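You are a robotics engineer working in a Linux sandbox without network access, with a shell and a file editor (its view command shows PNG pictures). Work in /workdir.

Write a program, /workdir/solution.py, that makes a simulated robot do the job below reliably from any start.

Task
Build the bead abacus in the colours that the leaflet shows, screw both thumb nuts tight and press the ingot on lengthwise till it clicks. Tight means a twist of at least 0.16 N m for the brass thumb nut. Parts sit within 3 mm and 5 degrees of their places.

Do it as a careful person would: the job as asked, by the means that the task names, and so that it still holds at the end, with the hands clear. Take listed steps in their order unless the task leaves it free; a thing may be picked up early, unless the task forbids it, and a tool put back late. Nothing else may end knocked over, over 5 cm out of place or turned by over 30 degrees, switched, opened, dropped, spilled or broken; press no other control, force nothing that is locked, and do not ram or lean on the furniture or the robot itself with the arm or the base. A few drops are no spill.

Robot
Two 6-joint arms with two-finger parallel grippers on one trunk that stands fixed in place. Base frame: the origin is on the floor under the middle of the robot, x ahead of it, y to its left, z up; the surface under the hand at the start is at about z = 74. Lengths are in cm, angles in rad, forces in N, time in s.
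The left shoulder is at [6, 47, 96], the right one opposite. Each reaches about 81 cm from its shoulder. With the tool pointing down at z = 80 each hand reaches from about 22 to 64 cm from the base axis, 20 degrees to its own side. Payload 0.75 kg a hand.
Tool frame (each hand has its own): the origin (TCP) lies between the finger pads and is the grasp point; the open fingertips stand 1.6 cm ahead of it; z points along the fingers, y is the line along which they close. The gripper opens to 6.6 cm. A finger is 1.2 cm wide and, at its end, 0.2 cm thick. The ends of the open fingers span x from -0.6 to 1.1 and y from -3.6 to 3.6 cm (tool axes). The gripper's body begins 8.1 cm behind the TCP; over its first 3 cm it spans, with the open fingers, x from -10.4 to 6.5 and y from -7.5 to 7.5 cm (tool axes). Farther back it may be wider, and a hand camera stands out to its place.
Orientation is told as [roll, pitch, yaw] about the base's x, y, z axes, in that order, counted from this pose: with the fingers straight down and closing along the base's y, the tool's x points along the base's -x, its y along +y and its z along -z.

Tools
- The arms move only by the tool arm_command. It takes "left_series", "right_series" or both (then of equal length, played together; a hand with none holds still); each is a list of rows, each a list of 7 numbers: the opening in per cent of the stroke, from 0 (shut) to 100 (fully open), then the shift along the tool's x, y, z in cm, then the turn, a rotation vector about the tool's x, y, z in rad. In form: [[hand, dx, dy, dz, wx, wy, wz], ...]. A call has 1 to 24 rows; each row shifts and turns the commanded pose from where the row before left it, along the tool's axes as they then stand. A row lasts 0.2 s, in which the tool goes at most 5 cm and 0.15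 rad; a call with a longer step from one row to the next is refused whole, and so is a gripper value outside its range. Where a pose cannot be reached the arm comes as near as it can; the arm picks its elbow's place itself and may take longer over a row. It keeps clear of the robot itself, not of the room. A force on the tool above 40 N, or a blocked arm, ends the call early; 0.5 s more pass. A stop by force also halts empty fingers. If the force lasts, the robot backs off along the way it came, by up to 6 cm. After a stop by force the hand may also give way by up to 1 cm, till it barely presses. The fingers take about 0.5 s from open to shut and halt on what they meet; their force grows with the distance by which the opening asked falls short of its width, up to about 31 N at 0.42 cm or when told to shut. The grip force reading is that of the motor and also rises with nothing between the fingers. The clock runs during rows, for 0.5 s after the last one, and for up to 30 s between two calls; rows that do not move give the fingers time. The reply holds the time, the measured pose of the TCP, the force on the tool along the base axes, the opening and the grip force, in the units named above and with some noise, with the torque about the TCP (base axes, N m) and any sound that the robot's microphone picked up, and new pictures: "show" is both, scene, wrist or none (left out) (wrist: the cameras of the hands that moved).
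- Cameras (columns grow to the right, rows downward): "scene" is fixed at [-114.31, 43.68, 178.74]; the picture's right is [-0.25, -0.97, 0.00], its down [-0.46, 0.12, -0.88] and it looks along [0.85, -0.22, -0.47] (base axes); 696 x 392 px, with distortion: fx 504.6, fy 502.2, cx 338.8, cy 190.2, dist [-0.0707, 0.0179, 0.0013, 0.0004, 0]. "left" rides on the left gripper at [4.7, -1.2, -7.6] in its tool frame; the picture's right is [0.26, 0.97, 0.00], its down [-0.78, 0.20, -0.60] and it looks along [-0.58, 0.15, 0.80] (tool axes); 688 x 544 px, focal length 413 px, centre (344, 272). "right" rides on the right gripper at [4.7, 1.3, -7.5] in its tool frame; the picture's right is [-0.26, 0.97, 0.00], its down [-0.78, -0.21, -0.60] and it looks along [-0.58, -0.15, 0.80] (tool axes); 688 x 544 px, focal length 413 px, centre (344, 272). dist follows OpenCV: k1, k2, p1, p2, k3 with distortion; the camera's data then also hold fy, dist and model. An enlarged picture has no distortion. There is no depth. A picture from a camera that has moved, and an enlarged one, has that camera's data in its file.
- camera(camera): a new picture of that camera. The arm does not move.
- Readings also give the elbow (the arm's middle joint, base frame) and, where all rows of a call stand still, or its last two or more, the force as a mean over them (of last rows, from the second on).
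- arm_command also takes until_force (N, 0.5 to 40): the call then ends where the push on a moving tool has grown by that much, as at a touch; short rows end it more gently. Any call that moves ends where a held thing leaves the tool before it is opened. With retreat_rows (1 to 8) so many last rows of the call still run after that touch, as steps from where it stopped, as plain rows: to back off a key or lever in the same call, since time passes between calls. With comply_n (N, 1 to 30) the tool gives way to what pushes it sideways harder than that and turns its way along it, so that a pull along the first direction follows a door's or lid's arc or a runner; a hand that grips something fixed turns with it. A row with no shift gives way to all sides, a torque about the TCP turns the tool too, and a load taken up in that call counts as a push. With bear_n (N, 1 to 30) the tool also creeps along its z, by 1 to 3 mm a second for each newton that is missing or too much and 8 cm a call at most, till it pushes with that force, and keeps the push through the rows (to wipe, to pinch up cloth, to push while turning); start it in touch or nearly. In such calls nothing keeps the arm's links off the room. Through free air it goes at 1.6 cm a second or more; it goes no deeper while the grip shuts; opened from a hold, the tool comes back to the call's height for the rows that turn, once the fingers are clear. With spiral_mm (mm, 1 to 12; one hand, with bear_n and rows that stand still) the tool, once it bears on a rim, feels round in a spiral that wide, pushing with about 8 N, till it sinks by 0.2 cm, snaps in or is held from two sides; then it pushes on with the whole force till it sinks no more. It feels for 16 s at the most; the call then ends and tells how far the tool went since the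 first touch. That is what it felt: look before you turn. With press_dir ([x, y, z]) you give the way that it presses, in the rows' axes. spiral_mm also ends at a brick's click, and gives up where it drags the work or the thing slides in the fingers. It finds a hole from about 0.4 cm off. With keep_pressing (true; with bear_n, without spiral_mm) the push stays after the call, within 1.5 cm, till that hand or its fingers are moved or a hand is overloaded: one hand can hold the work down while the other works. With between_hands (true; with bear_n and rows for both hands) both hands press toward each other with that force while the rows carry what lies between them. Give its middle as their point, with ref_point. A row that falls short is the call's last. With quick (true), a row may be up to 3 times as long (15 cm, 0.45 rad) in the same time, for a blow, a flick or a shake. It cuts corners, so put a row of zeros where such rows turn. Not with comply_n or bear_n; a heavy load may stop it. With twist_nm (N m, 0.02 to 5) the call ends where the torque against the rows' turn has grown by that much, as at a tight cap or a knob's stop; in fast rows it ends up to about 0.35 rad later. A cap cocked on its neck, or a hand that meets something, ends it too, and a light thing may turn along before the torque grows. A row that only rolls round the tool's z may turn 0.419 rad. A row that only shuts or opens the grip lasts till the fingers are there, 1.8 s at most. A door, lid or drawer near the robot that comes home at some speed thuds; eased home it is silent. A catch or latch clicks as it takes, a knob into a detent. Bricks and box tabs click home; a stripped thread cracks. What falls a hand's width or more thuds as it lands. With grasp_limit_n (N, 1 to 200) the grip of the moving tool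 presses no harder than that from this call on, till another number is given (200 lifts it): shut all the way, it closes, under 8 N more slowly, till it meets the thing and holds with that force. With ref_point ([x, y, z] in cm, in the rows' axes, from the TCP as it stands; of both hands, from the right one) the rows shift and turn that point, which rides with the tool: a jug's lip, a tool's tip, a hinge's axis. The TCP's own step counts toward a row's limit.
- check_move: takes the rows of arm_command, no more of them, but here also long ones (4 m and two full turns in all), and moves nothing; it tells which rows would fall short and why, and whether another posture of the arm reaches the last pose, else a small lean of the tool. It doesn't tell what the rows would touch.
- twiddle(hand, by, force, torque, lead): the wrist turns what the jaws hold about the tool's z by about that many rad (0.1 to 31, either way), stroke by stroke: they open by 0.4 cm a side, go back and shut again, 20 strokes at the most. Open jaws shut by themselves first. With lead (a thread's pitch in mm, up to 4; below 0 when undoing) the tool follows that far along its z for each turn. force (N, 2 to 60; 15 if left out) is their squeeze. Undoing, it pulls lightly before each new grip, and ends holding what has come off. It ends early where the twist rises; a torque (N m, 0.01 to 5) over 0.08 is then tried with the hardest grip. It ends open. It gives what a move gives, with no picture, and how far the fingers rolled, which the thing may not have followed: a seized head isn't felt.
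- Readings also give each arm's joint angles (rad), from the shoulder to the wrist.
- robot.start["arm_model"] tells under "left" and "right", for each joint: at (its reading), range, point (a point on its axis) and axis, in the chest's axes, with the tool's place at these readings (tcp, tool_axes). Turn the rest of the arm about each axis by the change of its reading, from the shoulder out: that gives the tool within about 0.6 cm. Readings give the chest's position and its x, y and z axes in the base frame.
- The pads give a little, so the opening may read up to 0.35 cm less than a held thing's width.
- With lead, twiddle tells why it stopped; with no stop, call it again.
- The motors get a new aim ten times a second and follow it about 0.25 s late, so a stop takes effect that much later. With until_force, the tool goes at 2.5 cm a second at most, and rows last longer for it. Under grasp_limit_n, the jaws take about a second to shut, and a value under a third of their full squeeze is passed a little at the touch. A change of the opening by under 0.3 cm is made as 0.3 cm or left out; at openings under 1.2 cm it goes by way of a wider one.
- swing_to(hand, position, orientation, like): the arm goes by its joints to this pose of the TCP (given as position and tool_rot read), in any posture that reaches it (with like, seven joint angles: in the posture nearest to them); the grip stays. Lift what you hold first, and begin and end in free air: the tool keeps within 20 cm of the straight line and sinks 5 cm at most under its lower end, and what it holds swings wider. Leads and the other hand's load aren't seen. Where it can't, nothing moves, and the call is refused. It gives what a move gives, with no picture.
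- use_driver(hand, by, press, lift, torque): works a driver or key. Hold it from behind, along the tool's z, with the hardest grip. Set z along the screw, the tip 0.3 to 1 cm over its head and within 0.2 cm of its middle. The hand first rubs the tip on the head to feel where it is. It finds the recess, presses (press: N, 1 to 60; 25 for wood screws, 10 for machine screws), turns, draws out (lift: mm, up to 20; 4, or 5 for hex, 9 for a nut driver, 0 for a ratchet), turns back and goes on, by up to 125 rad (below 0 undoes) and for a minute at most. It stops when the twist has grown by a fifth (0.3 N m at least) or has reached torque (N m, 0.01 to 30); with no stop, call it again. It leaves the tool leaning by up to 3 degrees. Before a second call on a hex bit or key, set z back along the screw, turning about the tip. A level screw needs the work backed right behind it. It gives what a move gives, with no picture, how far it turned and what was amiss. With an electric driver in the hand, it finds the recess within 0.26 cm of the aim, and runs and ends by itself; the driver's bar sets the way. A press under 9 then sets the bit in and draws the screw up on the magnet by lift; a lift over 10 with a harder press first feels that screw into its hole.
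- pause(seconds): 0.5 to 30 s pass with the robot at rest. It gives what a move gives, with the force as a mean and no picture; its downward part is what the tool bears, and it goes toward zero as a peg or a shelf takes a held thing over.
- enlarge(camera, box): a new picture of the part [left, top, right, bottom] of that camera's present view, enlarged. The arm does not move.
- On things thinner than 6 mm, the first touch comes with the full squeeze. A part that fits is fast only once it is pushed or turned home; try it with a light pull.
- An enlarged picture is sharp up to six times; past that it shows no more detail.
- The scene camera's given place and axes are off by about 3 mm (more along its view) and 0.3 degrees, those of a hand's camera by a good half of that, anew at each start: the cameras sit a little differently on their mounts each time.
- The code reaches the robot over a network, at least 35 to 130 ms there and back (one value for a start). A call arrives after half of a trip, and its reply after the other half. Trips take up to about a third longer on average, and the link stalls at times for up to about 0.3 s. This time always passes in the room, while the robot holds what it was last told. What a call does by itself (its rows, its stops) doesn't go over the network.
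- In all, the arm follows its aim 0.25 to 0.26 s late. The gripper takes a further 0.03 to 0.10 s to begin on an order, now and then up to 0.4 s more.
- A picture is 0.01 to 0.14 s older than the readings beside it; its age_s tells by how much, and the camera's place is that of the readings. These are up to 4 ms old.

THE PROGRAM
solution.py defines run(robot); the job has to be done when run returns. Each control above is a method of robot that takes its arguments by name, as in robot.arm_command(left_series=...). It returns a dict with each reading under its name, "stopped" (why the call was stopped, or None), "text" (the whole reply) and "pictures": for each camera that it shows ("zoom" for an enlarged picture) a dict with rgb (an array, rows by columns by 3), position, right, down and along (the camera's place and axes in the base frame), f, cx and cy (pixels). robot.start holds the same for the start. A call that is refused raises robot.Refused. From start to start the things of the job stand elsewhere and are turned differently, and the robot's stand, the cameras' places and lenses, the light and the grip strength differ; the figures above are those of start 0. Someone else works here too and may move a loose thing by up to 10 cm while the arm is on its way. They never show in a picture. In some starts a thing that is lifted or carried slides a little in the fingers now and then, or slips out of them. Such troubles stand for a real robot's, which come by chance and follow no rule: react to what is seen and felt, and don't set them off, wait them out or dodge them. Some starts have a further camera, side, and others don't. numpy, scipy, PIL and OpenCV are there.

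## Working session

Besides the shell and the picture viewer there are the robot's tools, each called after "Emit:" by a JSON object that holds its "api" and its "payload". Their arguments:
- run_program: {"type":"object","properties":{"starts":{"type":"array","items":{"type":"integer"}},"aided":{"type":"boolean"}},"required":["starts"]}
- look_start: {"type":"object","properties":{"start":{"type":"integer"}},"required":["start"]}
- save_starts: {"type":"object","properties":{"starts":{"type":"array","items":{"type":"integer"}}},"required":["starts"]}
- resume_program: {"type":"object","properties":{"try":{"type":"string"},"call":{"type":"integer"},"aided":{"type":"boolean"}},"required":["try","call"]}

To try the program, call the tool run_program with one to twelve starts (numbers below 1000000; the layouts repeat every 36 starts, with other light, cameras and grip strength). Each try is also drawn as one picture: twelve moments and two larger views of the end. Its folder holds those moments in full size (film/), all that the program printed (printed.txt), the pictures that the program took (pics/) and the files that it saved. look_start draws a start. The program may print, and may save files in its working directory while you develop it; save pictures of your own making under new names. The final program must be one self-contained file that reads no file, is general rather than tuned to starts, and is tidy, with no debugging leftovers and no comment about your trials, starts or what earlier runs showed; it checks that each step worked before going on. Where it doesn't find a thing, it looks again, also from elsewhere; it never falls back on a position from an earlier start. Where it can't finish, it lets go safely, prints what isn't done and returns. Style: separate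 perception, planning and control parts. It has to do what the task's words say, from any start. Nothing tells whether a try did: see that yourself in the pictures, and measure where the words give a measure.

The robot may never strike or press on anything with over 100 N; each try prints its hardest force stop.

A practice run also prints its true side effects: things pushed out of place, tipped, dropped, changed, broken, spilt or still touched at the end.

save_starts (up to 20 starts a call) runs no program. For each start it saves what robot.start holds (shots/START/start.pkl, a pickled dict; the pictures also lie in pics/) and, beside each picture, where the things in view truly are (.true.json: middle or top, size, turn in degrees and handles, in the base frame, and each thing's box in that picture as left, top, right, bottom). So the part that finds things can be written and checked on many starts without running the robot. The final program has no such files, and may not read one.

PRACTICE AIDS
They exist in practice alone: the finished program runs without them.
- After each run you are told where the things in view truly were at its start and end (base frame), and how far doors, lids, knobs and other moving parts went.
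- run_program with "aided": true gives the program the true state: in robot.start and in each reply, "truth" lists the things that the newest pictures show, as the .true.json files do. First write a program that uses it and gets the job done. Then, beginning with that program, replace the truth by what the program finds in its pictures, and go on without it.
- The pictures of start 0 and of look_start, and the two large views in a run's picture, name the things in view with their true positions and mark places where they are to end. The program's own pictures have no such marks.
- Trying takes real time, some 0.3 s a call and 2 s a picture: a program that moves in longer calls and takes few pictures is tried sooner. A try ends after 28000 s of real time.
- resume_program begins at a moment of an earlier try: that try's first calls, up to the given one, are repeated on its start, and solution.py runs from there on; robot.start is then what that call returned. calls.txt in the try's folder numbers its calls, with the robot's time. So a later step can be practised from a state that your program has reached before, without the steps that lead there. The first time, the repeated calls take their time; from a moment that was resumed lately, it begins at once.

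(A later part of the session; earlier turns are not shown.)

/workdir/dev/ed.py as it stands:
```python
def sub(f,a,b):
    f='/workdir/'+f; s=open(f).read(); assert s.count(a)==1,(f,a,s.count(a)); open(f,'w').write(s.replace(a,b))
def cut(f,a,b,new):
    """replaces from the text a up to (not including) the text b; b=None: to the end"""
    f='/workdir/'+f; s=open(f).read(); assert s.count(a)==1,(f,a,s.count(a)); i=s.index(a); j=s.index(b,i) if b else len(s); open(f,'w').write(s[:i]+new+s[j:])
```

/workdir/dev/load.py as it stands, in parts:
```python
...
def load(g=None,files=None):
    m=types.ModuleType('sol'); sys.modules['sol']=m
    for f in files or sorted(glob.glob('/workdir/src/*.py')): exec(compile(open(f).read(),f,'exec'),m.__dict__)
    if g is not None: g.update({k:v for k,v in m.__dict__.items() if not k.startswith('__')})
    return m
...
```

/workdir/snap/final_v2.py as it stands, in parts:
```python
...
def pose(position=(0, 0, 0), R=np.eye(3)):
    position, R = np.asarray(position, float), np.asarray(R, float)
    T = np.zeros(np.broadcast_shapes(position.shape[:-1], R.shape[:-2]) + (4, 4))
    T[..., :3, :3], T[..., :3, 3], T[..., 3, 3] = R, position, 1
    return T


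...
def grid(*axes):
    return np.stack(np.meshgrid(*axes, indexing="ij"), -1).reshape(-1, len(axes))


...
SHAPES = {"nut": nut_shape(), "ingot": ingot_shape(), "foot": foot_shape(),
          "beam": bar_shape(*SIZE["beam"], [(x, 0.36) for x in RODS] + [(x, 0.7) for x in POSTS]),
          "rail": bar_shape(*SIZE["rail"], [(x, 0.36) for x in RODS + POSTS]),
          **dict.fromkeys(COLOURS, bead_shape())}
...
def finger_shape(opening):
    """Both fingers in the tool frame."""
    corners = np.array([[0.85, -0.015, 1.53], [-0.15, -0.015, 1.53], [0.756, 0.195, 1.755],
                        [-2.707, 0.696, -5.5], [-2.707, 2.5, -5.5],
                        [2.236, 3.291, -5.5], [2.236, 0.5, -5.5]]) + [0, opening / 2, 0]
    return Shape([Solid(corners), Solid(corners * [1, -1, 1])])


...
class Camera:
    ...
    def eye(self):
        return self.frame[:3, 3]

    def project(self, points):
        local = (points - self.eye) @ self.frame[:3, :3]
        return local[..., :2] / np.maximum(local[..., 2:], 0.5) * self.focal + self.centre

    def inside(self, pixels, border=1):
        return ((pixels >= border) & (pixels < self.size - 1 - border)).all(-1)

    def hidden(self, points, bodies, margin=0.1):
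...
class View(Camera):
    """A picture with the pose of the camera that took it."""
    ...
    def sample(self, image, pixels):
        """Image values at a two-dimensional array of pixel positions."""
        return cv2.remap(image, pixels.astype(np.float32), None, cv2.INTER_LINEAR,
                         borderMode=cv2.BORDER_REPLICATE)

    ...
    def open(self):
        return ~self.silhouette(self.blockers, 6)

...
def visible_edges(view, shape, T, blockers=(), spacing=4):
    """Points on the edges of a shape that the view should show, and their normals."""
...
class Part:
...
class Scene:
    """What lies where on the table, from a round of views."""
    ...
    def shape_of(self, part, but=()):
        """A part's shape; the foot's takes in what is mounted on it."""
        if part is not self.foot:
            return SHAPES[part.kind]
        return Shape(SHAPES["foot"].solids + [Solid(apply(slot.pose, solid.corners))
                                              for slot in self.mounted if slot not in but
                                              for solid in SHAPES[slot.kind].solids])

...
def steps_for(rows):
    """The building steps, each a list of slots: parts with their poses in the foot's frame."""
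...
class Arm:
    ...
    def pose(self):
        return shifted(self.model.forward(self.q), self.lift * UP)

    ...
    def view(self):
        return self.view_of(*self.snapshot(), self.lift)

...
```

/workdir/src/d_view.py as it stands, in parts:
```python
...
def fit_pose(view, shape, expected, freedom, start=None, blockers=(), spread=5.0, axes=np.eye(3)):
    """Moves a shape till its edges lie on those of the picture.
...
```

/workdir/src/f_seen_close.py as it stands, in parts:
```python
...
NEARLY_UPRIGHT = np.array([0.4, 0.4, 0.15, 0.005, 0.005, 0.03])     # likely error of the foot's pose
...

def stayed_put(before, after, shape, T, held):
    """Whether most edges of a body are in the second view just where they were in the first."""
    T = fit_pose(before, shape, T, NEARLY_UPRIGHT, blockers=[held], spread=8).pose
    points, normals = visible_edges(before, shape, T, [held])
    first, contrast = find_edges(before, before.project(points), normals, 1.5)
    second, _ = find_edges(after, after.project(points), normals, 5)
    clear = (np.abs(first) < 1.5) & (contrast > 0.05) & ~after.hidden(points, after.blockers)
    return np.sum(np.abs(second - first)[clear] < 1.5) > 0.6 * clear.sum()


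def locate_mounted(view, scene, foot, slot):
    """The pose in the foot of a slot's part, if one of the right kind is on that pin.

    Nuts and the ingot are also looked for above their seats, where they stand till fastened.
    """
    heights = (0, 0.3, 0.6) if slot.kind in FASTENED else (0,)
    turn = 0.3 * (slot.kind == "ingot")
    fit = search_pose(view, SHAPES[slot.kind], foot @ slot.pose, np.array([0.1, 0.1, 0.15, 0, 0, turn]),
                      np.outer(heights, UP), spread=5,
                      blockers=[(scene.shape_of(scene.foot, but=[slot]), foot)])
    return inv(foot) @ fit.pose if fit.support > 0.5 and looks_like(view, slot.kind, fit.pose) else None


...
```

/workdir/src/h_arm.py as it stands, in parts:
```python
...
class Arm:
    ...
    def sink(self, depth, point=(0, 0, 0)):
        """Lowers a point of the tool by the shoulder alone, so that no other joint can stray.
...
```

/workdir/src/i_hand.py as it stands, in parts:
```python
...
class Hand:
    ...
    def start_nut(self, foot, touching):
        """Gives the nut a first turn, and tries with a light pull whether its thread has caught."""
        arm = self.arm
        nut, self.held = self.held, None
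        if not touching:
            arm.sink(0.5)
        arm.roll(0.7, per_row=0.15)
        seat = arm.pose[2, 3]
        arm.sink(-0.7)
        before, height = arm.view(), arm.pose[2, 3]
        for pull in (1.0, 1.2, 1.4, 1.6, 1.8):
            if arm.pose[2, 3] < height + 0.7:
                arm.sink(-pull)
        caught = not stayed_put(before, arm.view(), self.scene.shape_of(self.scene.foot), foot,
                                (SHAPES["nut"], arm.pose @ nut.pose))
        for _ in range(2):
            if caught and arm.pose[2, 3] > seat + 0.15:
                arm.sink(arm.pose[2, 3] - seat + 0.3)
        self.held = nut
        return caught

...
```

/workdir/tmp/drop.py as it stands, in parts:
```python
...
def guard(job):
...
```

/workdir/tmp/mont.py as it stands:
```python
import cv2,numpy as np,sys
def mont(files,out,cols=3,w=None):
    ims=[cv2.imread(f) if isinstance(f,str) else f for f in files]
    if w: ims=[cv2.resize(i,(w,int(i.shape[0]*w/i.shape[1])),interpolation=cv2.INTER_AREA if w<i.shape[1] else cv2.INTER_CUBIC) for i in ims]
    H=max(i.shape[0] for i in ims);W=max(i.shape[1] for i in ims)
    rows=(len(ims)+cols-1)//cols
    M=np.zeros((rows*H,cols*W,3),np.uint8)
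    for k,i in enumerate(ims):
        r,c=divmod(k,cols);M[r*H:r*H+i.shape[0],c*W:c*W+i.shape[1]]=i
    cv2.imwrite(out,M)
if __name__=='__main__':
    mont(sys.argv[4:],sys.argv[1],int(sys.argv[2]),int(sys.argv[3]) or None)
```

```bash
cd /workdir; cat > tmp/n4.py <<'EOF'
import sys,pickle; sys.path.insert(0,'/workdir/dev')
from load import *
S=load(globals(),files=['snap/final_v2.py']); D=pickle.load(open('tmp/pulls.pkl','rb'))
steps=S.steps_for([('red','green','red'),('white','red','white'),('green','white','green'),('red','green','red'),('yellow',)*3])
sc=S.Scene.__new__(S.Scene); sc.foot=S.Part('foot',np.eye(4))
def likeness(before,after,shape,T,held,R,mind,W,slack):
    points, normals = visible_edges(before, shape, T, [held],spacing=3)
    pixels=before.project(points); stay=after.project(points)
    keep=(norm(points-held[1][:3,3],axis=1)<R)&(np.abs(((stay-pixels)*normals).sum(1))>mind)&~after.hidden(points,after.blockers+[(held[0],after.frame@inv(before.frame)@held[1])])&after.inside(stay,6)
    pixels,stay,normals=pixels[keep],stay[keep],normals[keep]
    if not keep.any(): return 0,0
    across=normals[:,None]*np.arange(-W,W+.1)[:,None]
    def profile(view,px):
        p=np.log(view.sample(view.rgb,px[:,None]+across)+10); p=(p-p.mean(1,keepdims=True)).reshape(len(p),-1); return p/np.hypot(norm(p,axis=1,keepdims=True),.15)
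    p0=profile(before,pixels)
    return max((p0*profile(after,stay+s)).sum()/(p0*p0).sum() for s in grid(slack,slack)),keep.sum()
variants=[(8,2.5,4,[-1,0,1]),(8,2.5,4,[-2,-1,0,1,2]),(12,2.5,4,[-1,0,1]),(99,0,4,[-1,0,1]),(8,0,4,[-1,0,1]),(12,4,4,[-1,0,1]),(12,2.5,6,[-1,0,1]),(12,2.5,3,[-1,0,1])]
rows=[]
for i,e in enumerate(D):
    sc.mounted=sum(steps[e['skip']:7],[]); sh=sc.shape_of(sc.foot)
    b,a=[S.View(w['pic'],w['frame'],[(S.finger_shape(2.15),w['tool'])]) for w in e['views']]
    if a.eye[2]-b.eye[2]<.6: continue
    held=(S.SHAPES['nut'],S.pose(e['nut'])); r=[likeness(b,a,sh,e['foot'],held,*v) for v in variants]
    rows.append((i,[x[0] for x in r],[x[1] for x in r]))
loose={7,22,27,41,57,64,75,80}
for i,r,n in rows:
    if i in loose: print('L',i,np.array(r),n)
C=np.array([r for i,r,n in rows if i not in loose]); I=np.array([i for i,r,n in rows if i not in loose])
for k in range(1,6): print('C',np.sort(C,0)[-k],I[np.argsort(C,0)[-k]])
print([ (i,np.round(r,2)) for i,r,n in rows if i==71])
e=D[27]; cv2.imwrite('tmp/x.png',np.hstack([w['pic']['rgb'][...,::-1] for w in e['views']]))
EOF
time python3 tmp/n4.py 2>&1
```

```text
L 7 [0.91 0.91 0.92 0.97 0.93 0.9  0.91 0.92] [np.int64(77), np.int64(77), np.int64(88), np.int64(478), np.int64(119), np.int64(75), np.int64(88), np.int64(88)]
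L 22 [0.96 0.96 0.97 0.94 0.89 0.97 0.97 0.96] [np.int64(48), np.int64(48), np.int64(59), np.int64(301), np.int64(99), np.int64(59), np.int64(59), np.int64(59)]
L 27 [0.75 0.75 0.75 0.9  0.76 0.75 0.73 0.76] [np.int64(87), np.int64(87), np.int64(90), np.int64(303), np.int64(95), np.int64(86), np.int64(90), np.int64(90)]
L 41 [0.99 0.99 0.99 0.99 0.99 0.99 0.99 0.98] [np.int64(51), np.int64(51), np.int64(59), np.int64(119), np.int64(52), np.int64(56), np.int64(59), np.int64(59)]
L 57 [0.96 0.96 0.97 0.96 0.94 0.96 0.95 0.96] [np.int64(84), np.int64(84), np.int64(98), np.int64(491), np.int64(168), np.int64(95), np.int64(98), np.int64(98)]
L 64 [0.95 0.95 0.94 0.95 0.95 0.94 0.93 0.94] [np.int64(133), np.int64(133), np.int64(249), np.int64(663), np.int64(138), np.int64(240), np.int64(249), np.int64(249)]
L 75 [0.97 0.97 0.96 0.95 0.97 0.97 0.96 0.96] [np.int64(160), np.int64(160), np.int64(237), np.int64(657), np.int64(165), np.int64(231), np.int64(237), np.int64(237)]
L 80 [0.99 0.99 0.99 0.96 0.97 0.99 0.99 0.99] [np.int64(14), np.int64(14), np.int64(14), np.int64(136), np.int64(57), np.int64(13), np.int64(14), np.int64(14)]
C [0.77 0.81 0.72 0.57 0.74 0.79 0.76 0.7 ] [55 21 16 39 39 55 16 16]
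C [0.76 0.81 0.7  0.56 0.71 0.73 0.75 0.68] [56 16 21 35 55 16 35 20]
C [0.73 0.78 0.7  0.55 0.7  0.7  0.73 0.68] [39 55 85 56 56 85 56 56]
C [0.72 0.77 0.7  0.51 0.68 0.68 0.73 0.67] [16 39 56 36 36 35 21 55]
C [0.7  0.77 0.69 0.5  0.68 0.66 0.72 0.67] [21 56 20 71 35 39 85 39]
[(71, array([0.61, 0.65, 0.63, 0.5 , 0.61, 0.62, 0.72, 0.58], dtype=float32))]
real	0m14.146s
user	0m26.699s
sys	0m0.208s
```

View /workdir/tmp/x.png

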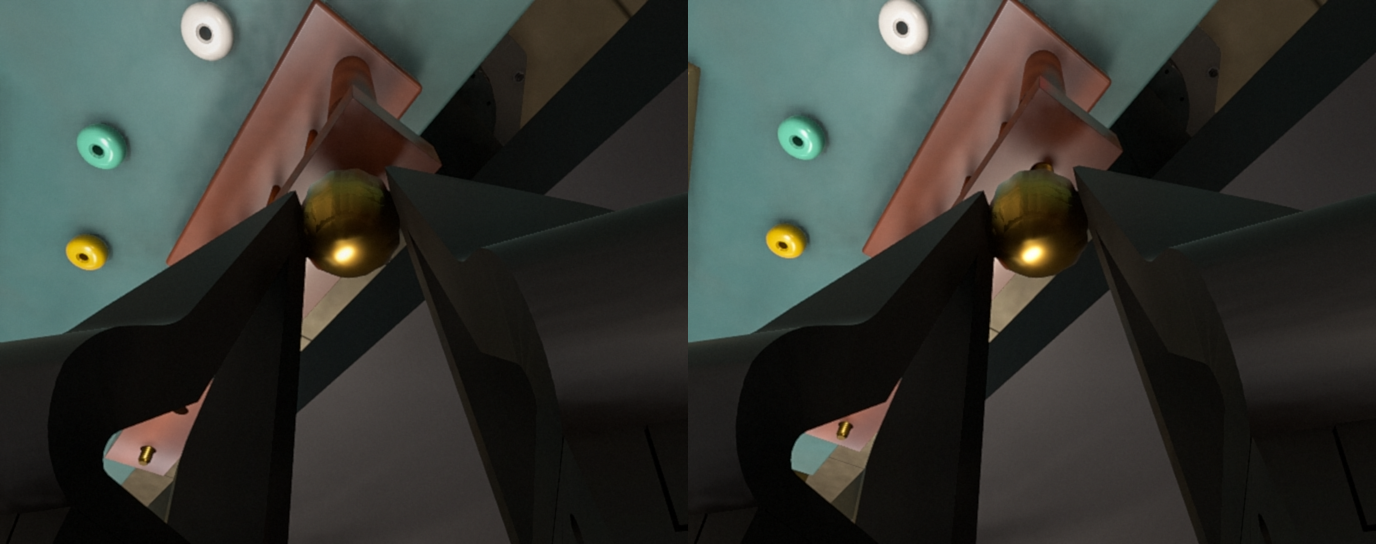

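```bash
cd /workdir; cat > tmp/ed1.py <<'EOF'
import sys; sys.path.insert(0,'dev')
from ed import *
cut('src/f_seen_close.py','def stayed_put(','def locate_mounted(','''def stayed_put(before, after, shape, T, held):
    """Whether the second view shows a body's edges as the first did, and in the same places."""
    T = fit_pose(before, shape, T, NEARLY_UPRIGHT, blockers=[held], spread=8).pose
    points, normals = visible_edges(before, shape, T, [held])
    carried = (held[0], after.frame @ inv(before.frame) @ held[1])
    both = after.inside(after.project(points), 6) & ~after.hidden(points, [*after.blockers, carried])
    across = normals[both, None] * np.arange(-4, 5)[:, None]

    def profiles(view, slack=0):
        shades = np.log(view.sample(view.rgb, view.project(points[both])[:, None] + across + slack) + 10)
        shades = (shades - shades.mean(1, keepdims=True)).reshape(len(shades), -1)
        return shades / np.hypot(norm(shades, axis=1, keepdims=True), 0.15)

    first = profiles(before)
    likeness = max((first * profiles(after, slack)).sum() for slack in grid([-1, 0, 1], [-1, 0, 1]))
    return likeness > 0.7 * (first**2).sum()


''')
cut('src/i_hand.py','''        for pull in (1.0, 1.2, 1.4, 1.6, 1.8):''','''        for _ in range(2):
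            if caught and''','''        in_hand = (SHAPES["nut"], arm.pose @ nut.pose)

        def takes_abacus_along(rise):
            for pull in (1.0, 1.2, 1.4, 1.6, 1.8):
                if arm.pose[2, 3] < height + rise:
                    arm.sink(-pull)
            return not stayed_put(before, arm.view(), self.scene.shape_of(self.scene.foot), foot, in_hand)

        caught = takes_abacus_along(0.7) or takes_abacus_along(1.5)
''')
EOF
python3 tmp/ed1.py; cat tmp/k1.py tmp/k3.py tmp/k4.py; cat runs/030_start57664/printed.txt | head -30; cat runs/030_start37863/printed.txt | head
```

```text
import sys; sys.path.insert(0,'/workdir/tmp'); sys.path.insert(0,'/workdir/dev')
from scn import *
for ver in ('snap/final_v1.py','snap/final_v2.py'):
  S=load(files=[ver])
  for d,first in (('runs/030_start37863',407),('runs/030_start57664',457)):
    job,views,fs=survey(S,d,first,12,0); sc=job.scene
    slots=sum(job.steps,[]); sc.mounted=[s for i,s in enumerate(slots[:12]) if i!=10]
    part=[p for p in sc.parts if p.kind=='green'][0]
    print(ver,d,part.xy)
    lying,gripped,cost=S.holds('green',False)
    for arm in job.arms:
        tools,c=S.picks(arm,part,lying,S.Room(sc,without=part))
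        print('  ',arm.side,np.round(c,1))
        tools=S.tool_poses('green',part.pose,lying)
        for name,T in (('at',tools),('back',S.backed_off(tools,6)),('lift',S.shifted(tools,4*S.UP))):
            q=arm.model.inverse(T); ok=arm.model.comfortable(q)
            gap=np.full(ok.shape,-9.0)
            if ok.any(): gap[ok]=S.Room(sc,without=part).clearance(arm.model,q[ok],S.hand_balls(arm.sign,S.opening_for('green')))
            print('      ',name,'reach',np.isfinite(q).all(-1).sum(1),'comf',ok.sum(1),'gap',gap.max(1).round(1))
import sys; sys.path.insert(0,'/workdir/dev')
from load import *
S=load(files=['snap/final_v2.py'])
res=pickle.load(open('runs/033_start0/guard.pkl','rb'))
B=S.hand_balls(-1,4.2)
def gap(T,x0=17.3,top=83.5,bottom=-99):
    P=S.apply(T,B[:,:3]); return (np.hypot(np.maximum(P[:,0]-x0,0),np.maximum(np.maximum(P[:,2]-top,bottom-P[:,2]),0))-B[:,3])
last=None
for h,yaw,x,_ in res:
    T=S.upright(x,-25,74,yaw)@S.inv(h); tilt=np.degrees(np.arcsin(S.inv(h)[0,2]))
    if x>=29: continue
    g=gap(T,bottom=78); k=g.argmin(); g0=gap(T).min()
    if round(tilt)!=last: print('\ntilt %3.0f:'%tilt,end=' '); last=round(tilt)
    print('%3.0f x%.1f g%.1f/%.1f(z%.0f)'%(np.degrees(yaw),x,g0,g[k],B[k,2]),end=' | ')
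import sys; sys.path.insert(0,'/workdir/tmp'); sys.path.insert(0,'/workdir/dev')
from scn import *
S=load(files=['snap/final_v2.py'])
job,views,fs=survey(S,'runs/030_start37863',407,12,0); sc=job.scene
part=[p for p in sc.parts if p.kind=='green'][0]; arm=job.arms[1]; m=arm.model
print(m.shoulder,m.low,m.high,arm.offsets)
lying=S.holds('green',False)[0]
for i in (0,7,8,9):
  for k,T in enumerate(S.tool_poses('green',part.pose,lying)[i]):
    q=m.inverse(T)
    if np.isfinite(q).all(): print(i,k*15,q,m.comfortable(q),m.inverse(S.backed_off(T,6)), m.inverse(S.shifted(T,4*S.UP)))
Setback: the green part isn't where it was
Setback: a part is missing or out of reach
Setback: a part is missing or out of reach
Setback: the right hand doesn't get to where it should
Setback: a part is missing or out of reach
Setback: a part is missing or out of reach
Not done: the fourth row of beads, the beam, the upper row of beads, the top rail, the thumb nuts, the ingot
Setback: a part is missing or out of reach
Setback: a part is missing or out of reach
Setback: a part is missing or out of reach
Setback: a part is missing or out of reach
Setback: a part is missing or out of reach
Not done: the fourth row of beads, the beam, the upper row of beads, the top rail, the thumb nuts, the ingot
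```

```bash
cd /workdir; python3 tmp/k3.py; echo; python3 tmp/k4.py; python3 - <<'EOF'
import pickle
res=pickle.load(open('/workdir/runs/033_start0/guard.pkl','rb'))
import collections
print(collections.Counter(r[3][:230] for r in res).most_common(4))
EOF
grep -h "NOTE" runs/*/trace.txt | cut -c13-220 | sed 's/[0-9.]\+/N/g' | sort | uniq -c | sort -rn | head
```

```text
tilt -35:   0 x17.2 g-0.3/0.4(z-1) |  30 x19.5 g0.6/1.1(z-1) |  60 x22.0 g-0.0/-0.0(z-9) |  90 x25.0 g-0.6/-0.6(z-9) | 120 x28.2 g-0.5/-0.5(z-9) | 330 x19.5 g0.6/1.1(z-1) | 
tilt -25:   0 x17.8 g-0.1/0.2(z-8) |  30 x20.2 g0.9/0.9(z-8) |  60 x22.8 g0.2/0.2(z-9) |  90 x25.2 g-0.3/-0.3(z-9) | 120 x27.2 g-0.8/-0.8(z-9) | 300 x22.8 g0.2/0.2(z-9) | 330 x20.2 g0.9/0.9(z-9) | 
tilt -15:   0 x18.5 g-0.2/-0.2(z-8) |  30 x21.2 g0.2/0.2(z-8) |  60 x23.5 g0.3/0.3(z-9) |  90 x25.2 g-0.1/-0.1(z-9) | 120 x26.2 g-0.6/-0.6(z-9) | 300 x23.5 g0.3/0.3(z-9) | 330 x21.2 g0.6/0.6(z-9) | 
tilt  -0:   0 x23.2 g-1.0/-1.0(z-8) |  30 x23.0 g-1.1/-1.1(z-8) |  60 x24.8 g-0.0/-0.0(z-9) |  90 x25.2 g0.3/0.3(z-9) | 120 x25.0 g-0.0/-0.0(z-9) | 150 x23.2 g-0.2/-0.2(z-9) | 180 x20.5 g-0.2/-0.2(z-9) | 270 x25.2 g0.3/0.3(z-9) | 300 x24.8 g-0.0/-0.0(z-9) | 330 x22.8 g-0.3/-0.3(z-8) | 
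tilt  10:   0 x25.2 g-0.8/-0.8(z-8) |  30 x25.0 g-0.8/-0.8(z-8) |  90 x25.2 g0.1/0.1(z-9) | 120 x24.0 g0.1/0.1(z-9) | 150 x22.2 g0.3/0.3(z-9) | 180 x19.5 g0.2/0.2(z-6) | 270 x25.2 g0.1/0.1(z-9) | 300 x25.5 g-0.4/-0.4(z-9) | 330 x23.8 g-0.8/-0.8(z-9) | 
tilt  20:   0 x26.5 g-0.9/-0.9(z-8) | 120 x23.2 g0.2/0.2(z-9) | 150 x21.2 g0.7/0.7(z-9) | 180 x18.2 g-0.3/-0.0(z-1) | 270 x25.2 g-0.3/-0.3(z-9) | 300 x26.2 g-0.9/-0.9(z-9) | 330 x25.2 g-1.4/-1.4(z-9) | 
tilt  28: 120 x23.0 g0.3/0.3(z-9) | 150 x20.5 g0.9/0.9(z-9) | 180 x18.0 g-0.4/0.1(z-1) | 300 x27.0 g-0.9/-0.9(z-9) | 330 x26.5 g-1.5/-1.5(z-9) | 
tilt  35: 150 x20.0 g0.5/1.0(z-1) | 180 x17.8 g-0.4/0.2(z-1) | 300 x27.8 g-0.7/-0.7(z-9) | 330 x27.8 g-1.1/-1.1(z-9) | 
tilt  42: 150 x19.8 g0.3/1.0(z-1) | 180 x17.5 g-0.4/0.3(z-1) | 300 x28.2 g-0.6/-0.6(z-9) | 330 x28.5 g-1.1/-1.1(z-9) | 
tilt  50: 150 x19.5 g0.1/1.1(z-1) | 180 x17.2 g-0.4/0.4(z-1) | 300 x28.5 g-0.8/-0.8(z-9) | 
[  5.99 -47.    96.02] [-3.05 -1.82  0.03 -3.05 -1.83 -3.05] [3.05 1.22 3.11 3.05 2.2  3.05] [-0.03  0.   -0.    0.08  0.01 -0.05]
0 195 [ 0.77  1.36  0.35 -0.36  0.92 -2.49] False [ 0.79  1.03  0.86 -0.43  0.76 -2.37] [ 0.77  1.27  0.39 -0.35  0.96 -2.51]
0 210 [ 0.71  1.23  0.61 -0.17  0.7  -2.86] False [ 0.73  0.96  0.99 -0.21  0.6  -2.8 ] [ 0.71  1.16  0.63 -0.16  0.76 -2.87]
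0 225 [0.66 1.23 0.62 0.11 0.69 2.95] False [0.65 0.95 1.01 0.14 0.58 2.91] [0.66 1.15 0.64 0.11 0.75 2.96]
0 240 [0.61 1.31 0.44 0.33 0.85 2.55] False [0.58 1.01 0.89 0.4  0.72 2.44] [0.61 1.23 0.47 0.32 0.9  2.57]
7 30 [ 0.71  1.3   0.47 -0.15  0.77  0.26] False [ 0.72  0.99  0.93 -0.19  0.63  0.32] [ 0.71  1.22  0.5  -0.15  0.83  0.25]
7 45 [ 0.66  1.29  0.49  0.1   0.76 -0.18] False [ 0.65  0.98  0.94  0.13  0.61 -0.22] [ 0.66  1.21  0.52  0.1   0.81 -0.17]
8 15 [ 0.78  1.27  0.59 -0.54  0.69  0.83] False [ 0.81  0.99  1.   -0.67  0.6   1.  ] [ 0.78  1.18  0.63 -0.51  0.73  0.79]
8 30 [ 0.72  1.18  0.76 -0.28  0.49  0.39] False [ 0.73  0.92  1.14 -0.38  0.38  0.51] [ 0.72  1.1   0.79 -0.25  0.54  0.36]
8 45 [ 0.66  1.18  0.78  0.19  0.46 -0.27] False [ 0.65  0.92  1.15  0.27  0.36 -0.36] [ 0.66  1.1   0.8   0.18  0.52 -0.25]
8 60 [ 0.6   1.24  0.64  0.51  0.64 -0.77] False [ 0.56  0.97  1.04  0.64  0.55 -0.94] [ 0.6   1.16  0.68  0.48  0.68 -0.73]
9 0 [ 0.85  1.44  0.3  -0.81  0.91  1.2 ] False [ 0.91  1.11  0.87 -0.98  0.82  1.48] [ 0.85  1.31  0.44 -0.81  0.91  1.21]
9 15 [ 0.79  1.21  0.8  -0.9   0.52  1.19] False [ 0.84  0.96  1.17 -1.11  0.48  1.45] [ 0.79  1.12  0.84 -0.84  0.55  1.12]
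9 30 [ 0.72  1.14  0.94 -0.66  0.25  0.78] True [ 0.74  0.9   1.3  -1.12  0.19  1.25] [ 0.72  1.05  0.98 -0.55  0.3   0.67]
9 45 [ 0.65  1.13  0.96  0.51  0.21 -0.58] True [ 0.64  0.89  1.31  1.02  0.13 -1.11] [ 0.65  1.04  0.99  0.41  0.26 -0.48]
9 60 [ 0.58  1.19  0.84  0.89  0.46 -1.15] False [ 0.54  0.94  1.2   1.13  0.42 -1.44] [ 0.58  1.1   0.88  0.82  0.49 -1.07]
9 75 [ 0.52  1.35  0.5   0.86  0.8  -1.25] False [ 0.46  1.07  0.94  1.    0.75 -1.48] [ 0.52  1.25  0.57  0.83  0.82 -1.22]
[("right hand would fall short: row 3 (row 3: the arm would meet the robot's body; short by 0.5 cm and 0.0 rad; no clear posture reaches the last pose from here; it does with the tool turned by [0.0, 0.524, 0.0] rad about the base ax", 4), ("right hand would fall short: row 3 (row 3: the arm would meet the robot's body; short by 0.5 cm and 0.0 rad; no clear posture reaches the last pose from here; it does with the tool turned by [-0.227, 0.14, 0.0] rad about the base ", 3), ("right hand would fall short: row 3 (row 3: the arm would meet the robot's body; short by 0.5 cm and 0.0 rad; no clear posture reaches the last pose from here; it does with the tool turned by [-0.122, 0.227, 0.0] rad about the base", 3), ("right hand would fall short: row 3 (row 3: the arm would meet the robot's body; short by 0.5 cm and 0.0 rad; no clear posture reaches the last pose from here; it does with the tool turned by [-0.192, 0.105, 0.157] rad about the ba", 2)]
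      1 NOTE time_s: N / left_position: [N, N, N] / left_tool_rot: [-N, -N, -N] / left_wrist_force: [N, -N, N] / left_moment: [N, -N, N] / left_gripper_width: N / left_gr
      1 NOTE time_s: N / left_position: [N, N, N] / left_tool_rot: [-N, -N, -N] / left_wrist_force: [N, -N, N] / left_moment: [N, -N, N] / left_gripper_width: N / left_g
```

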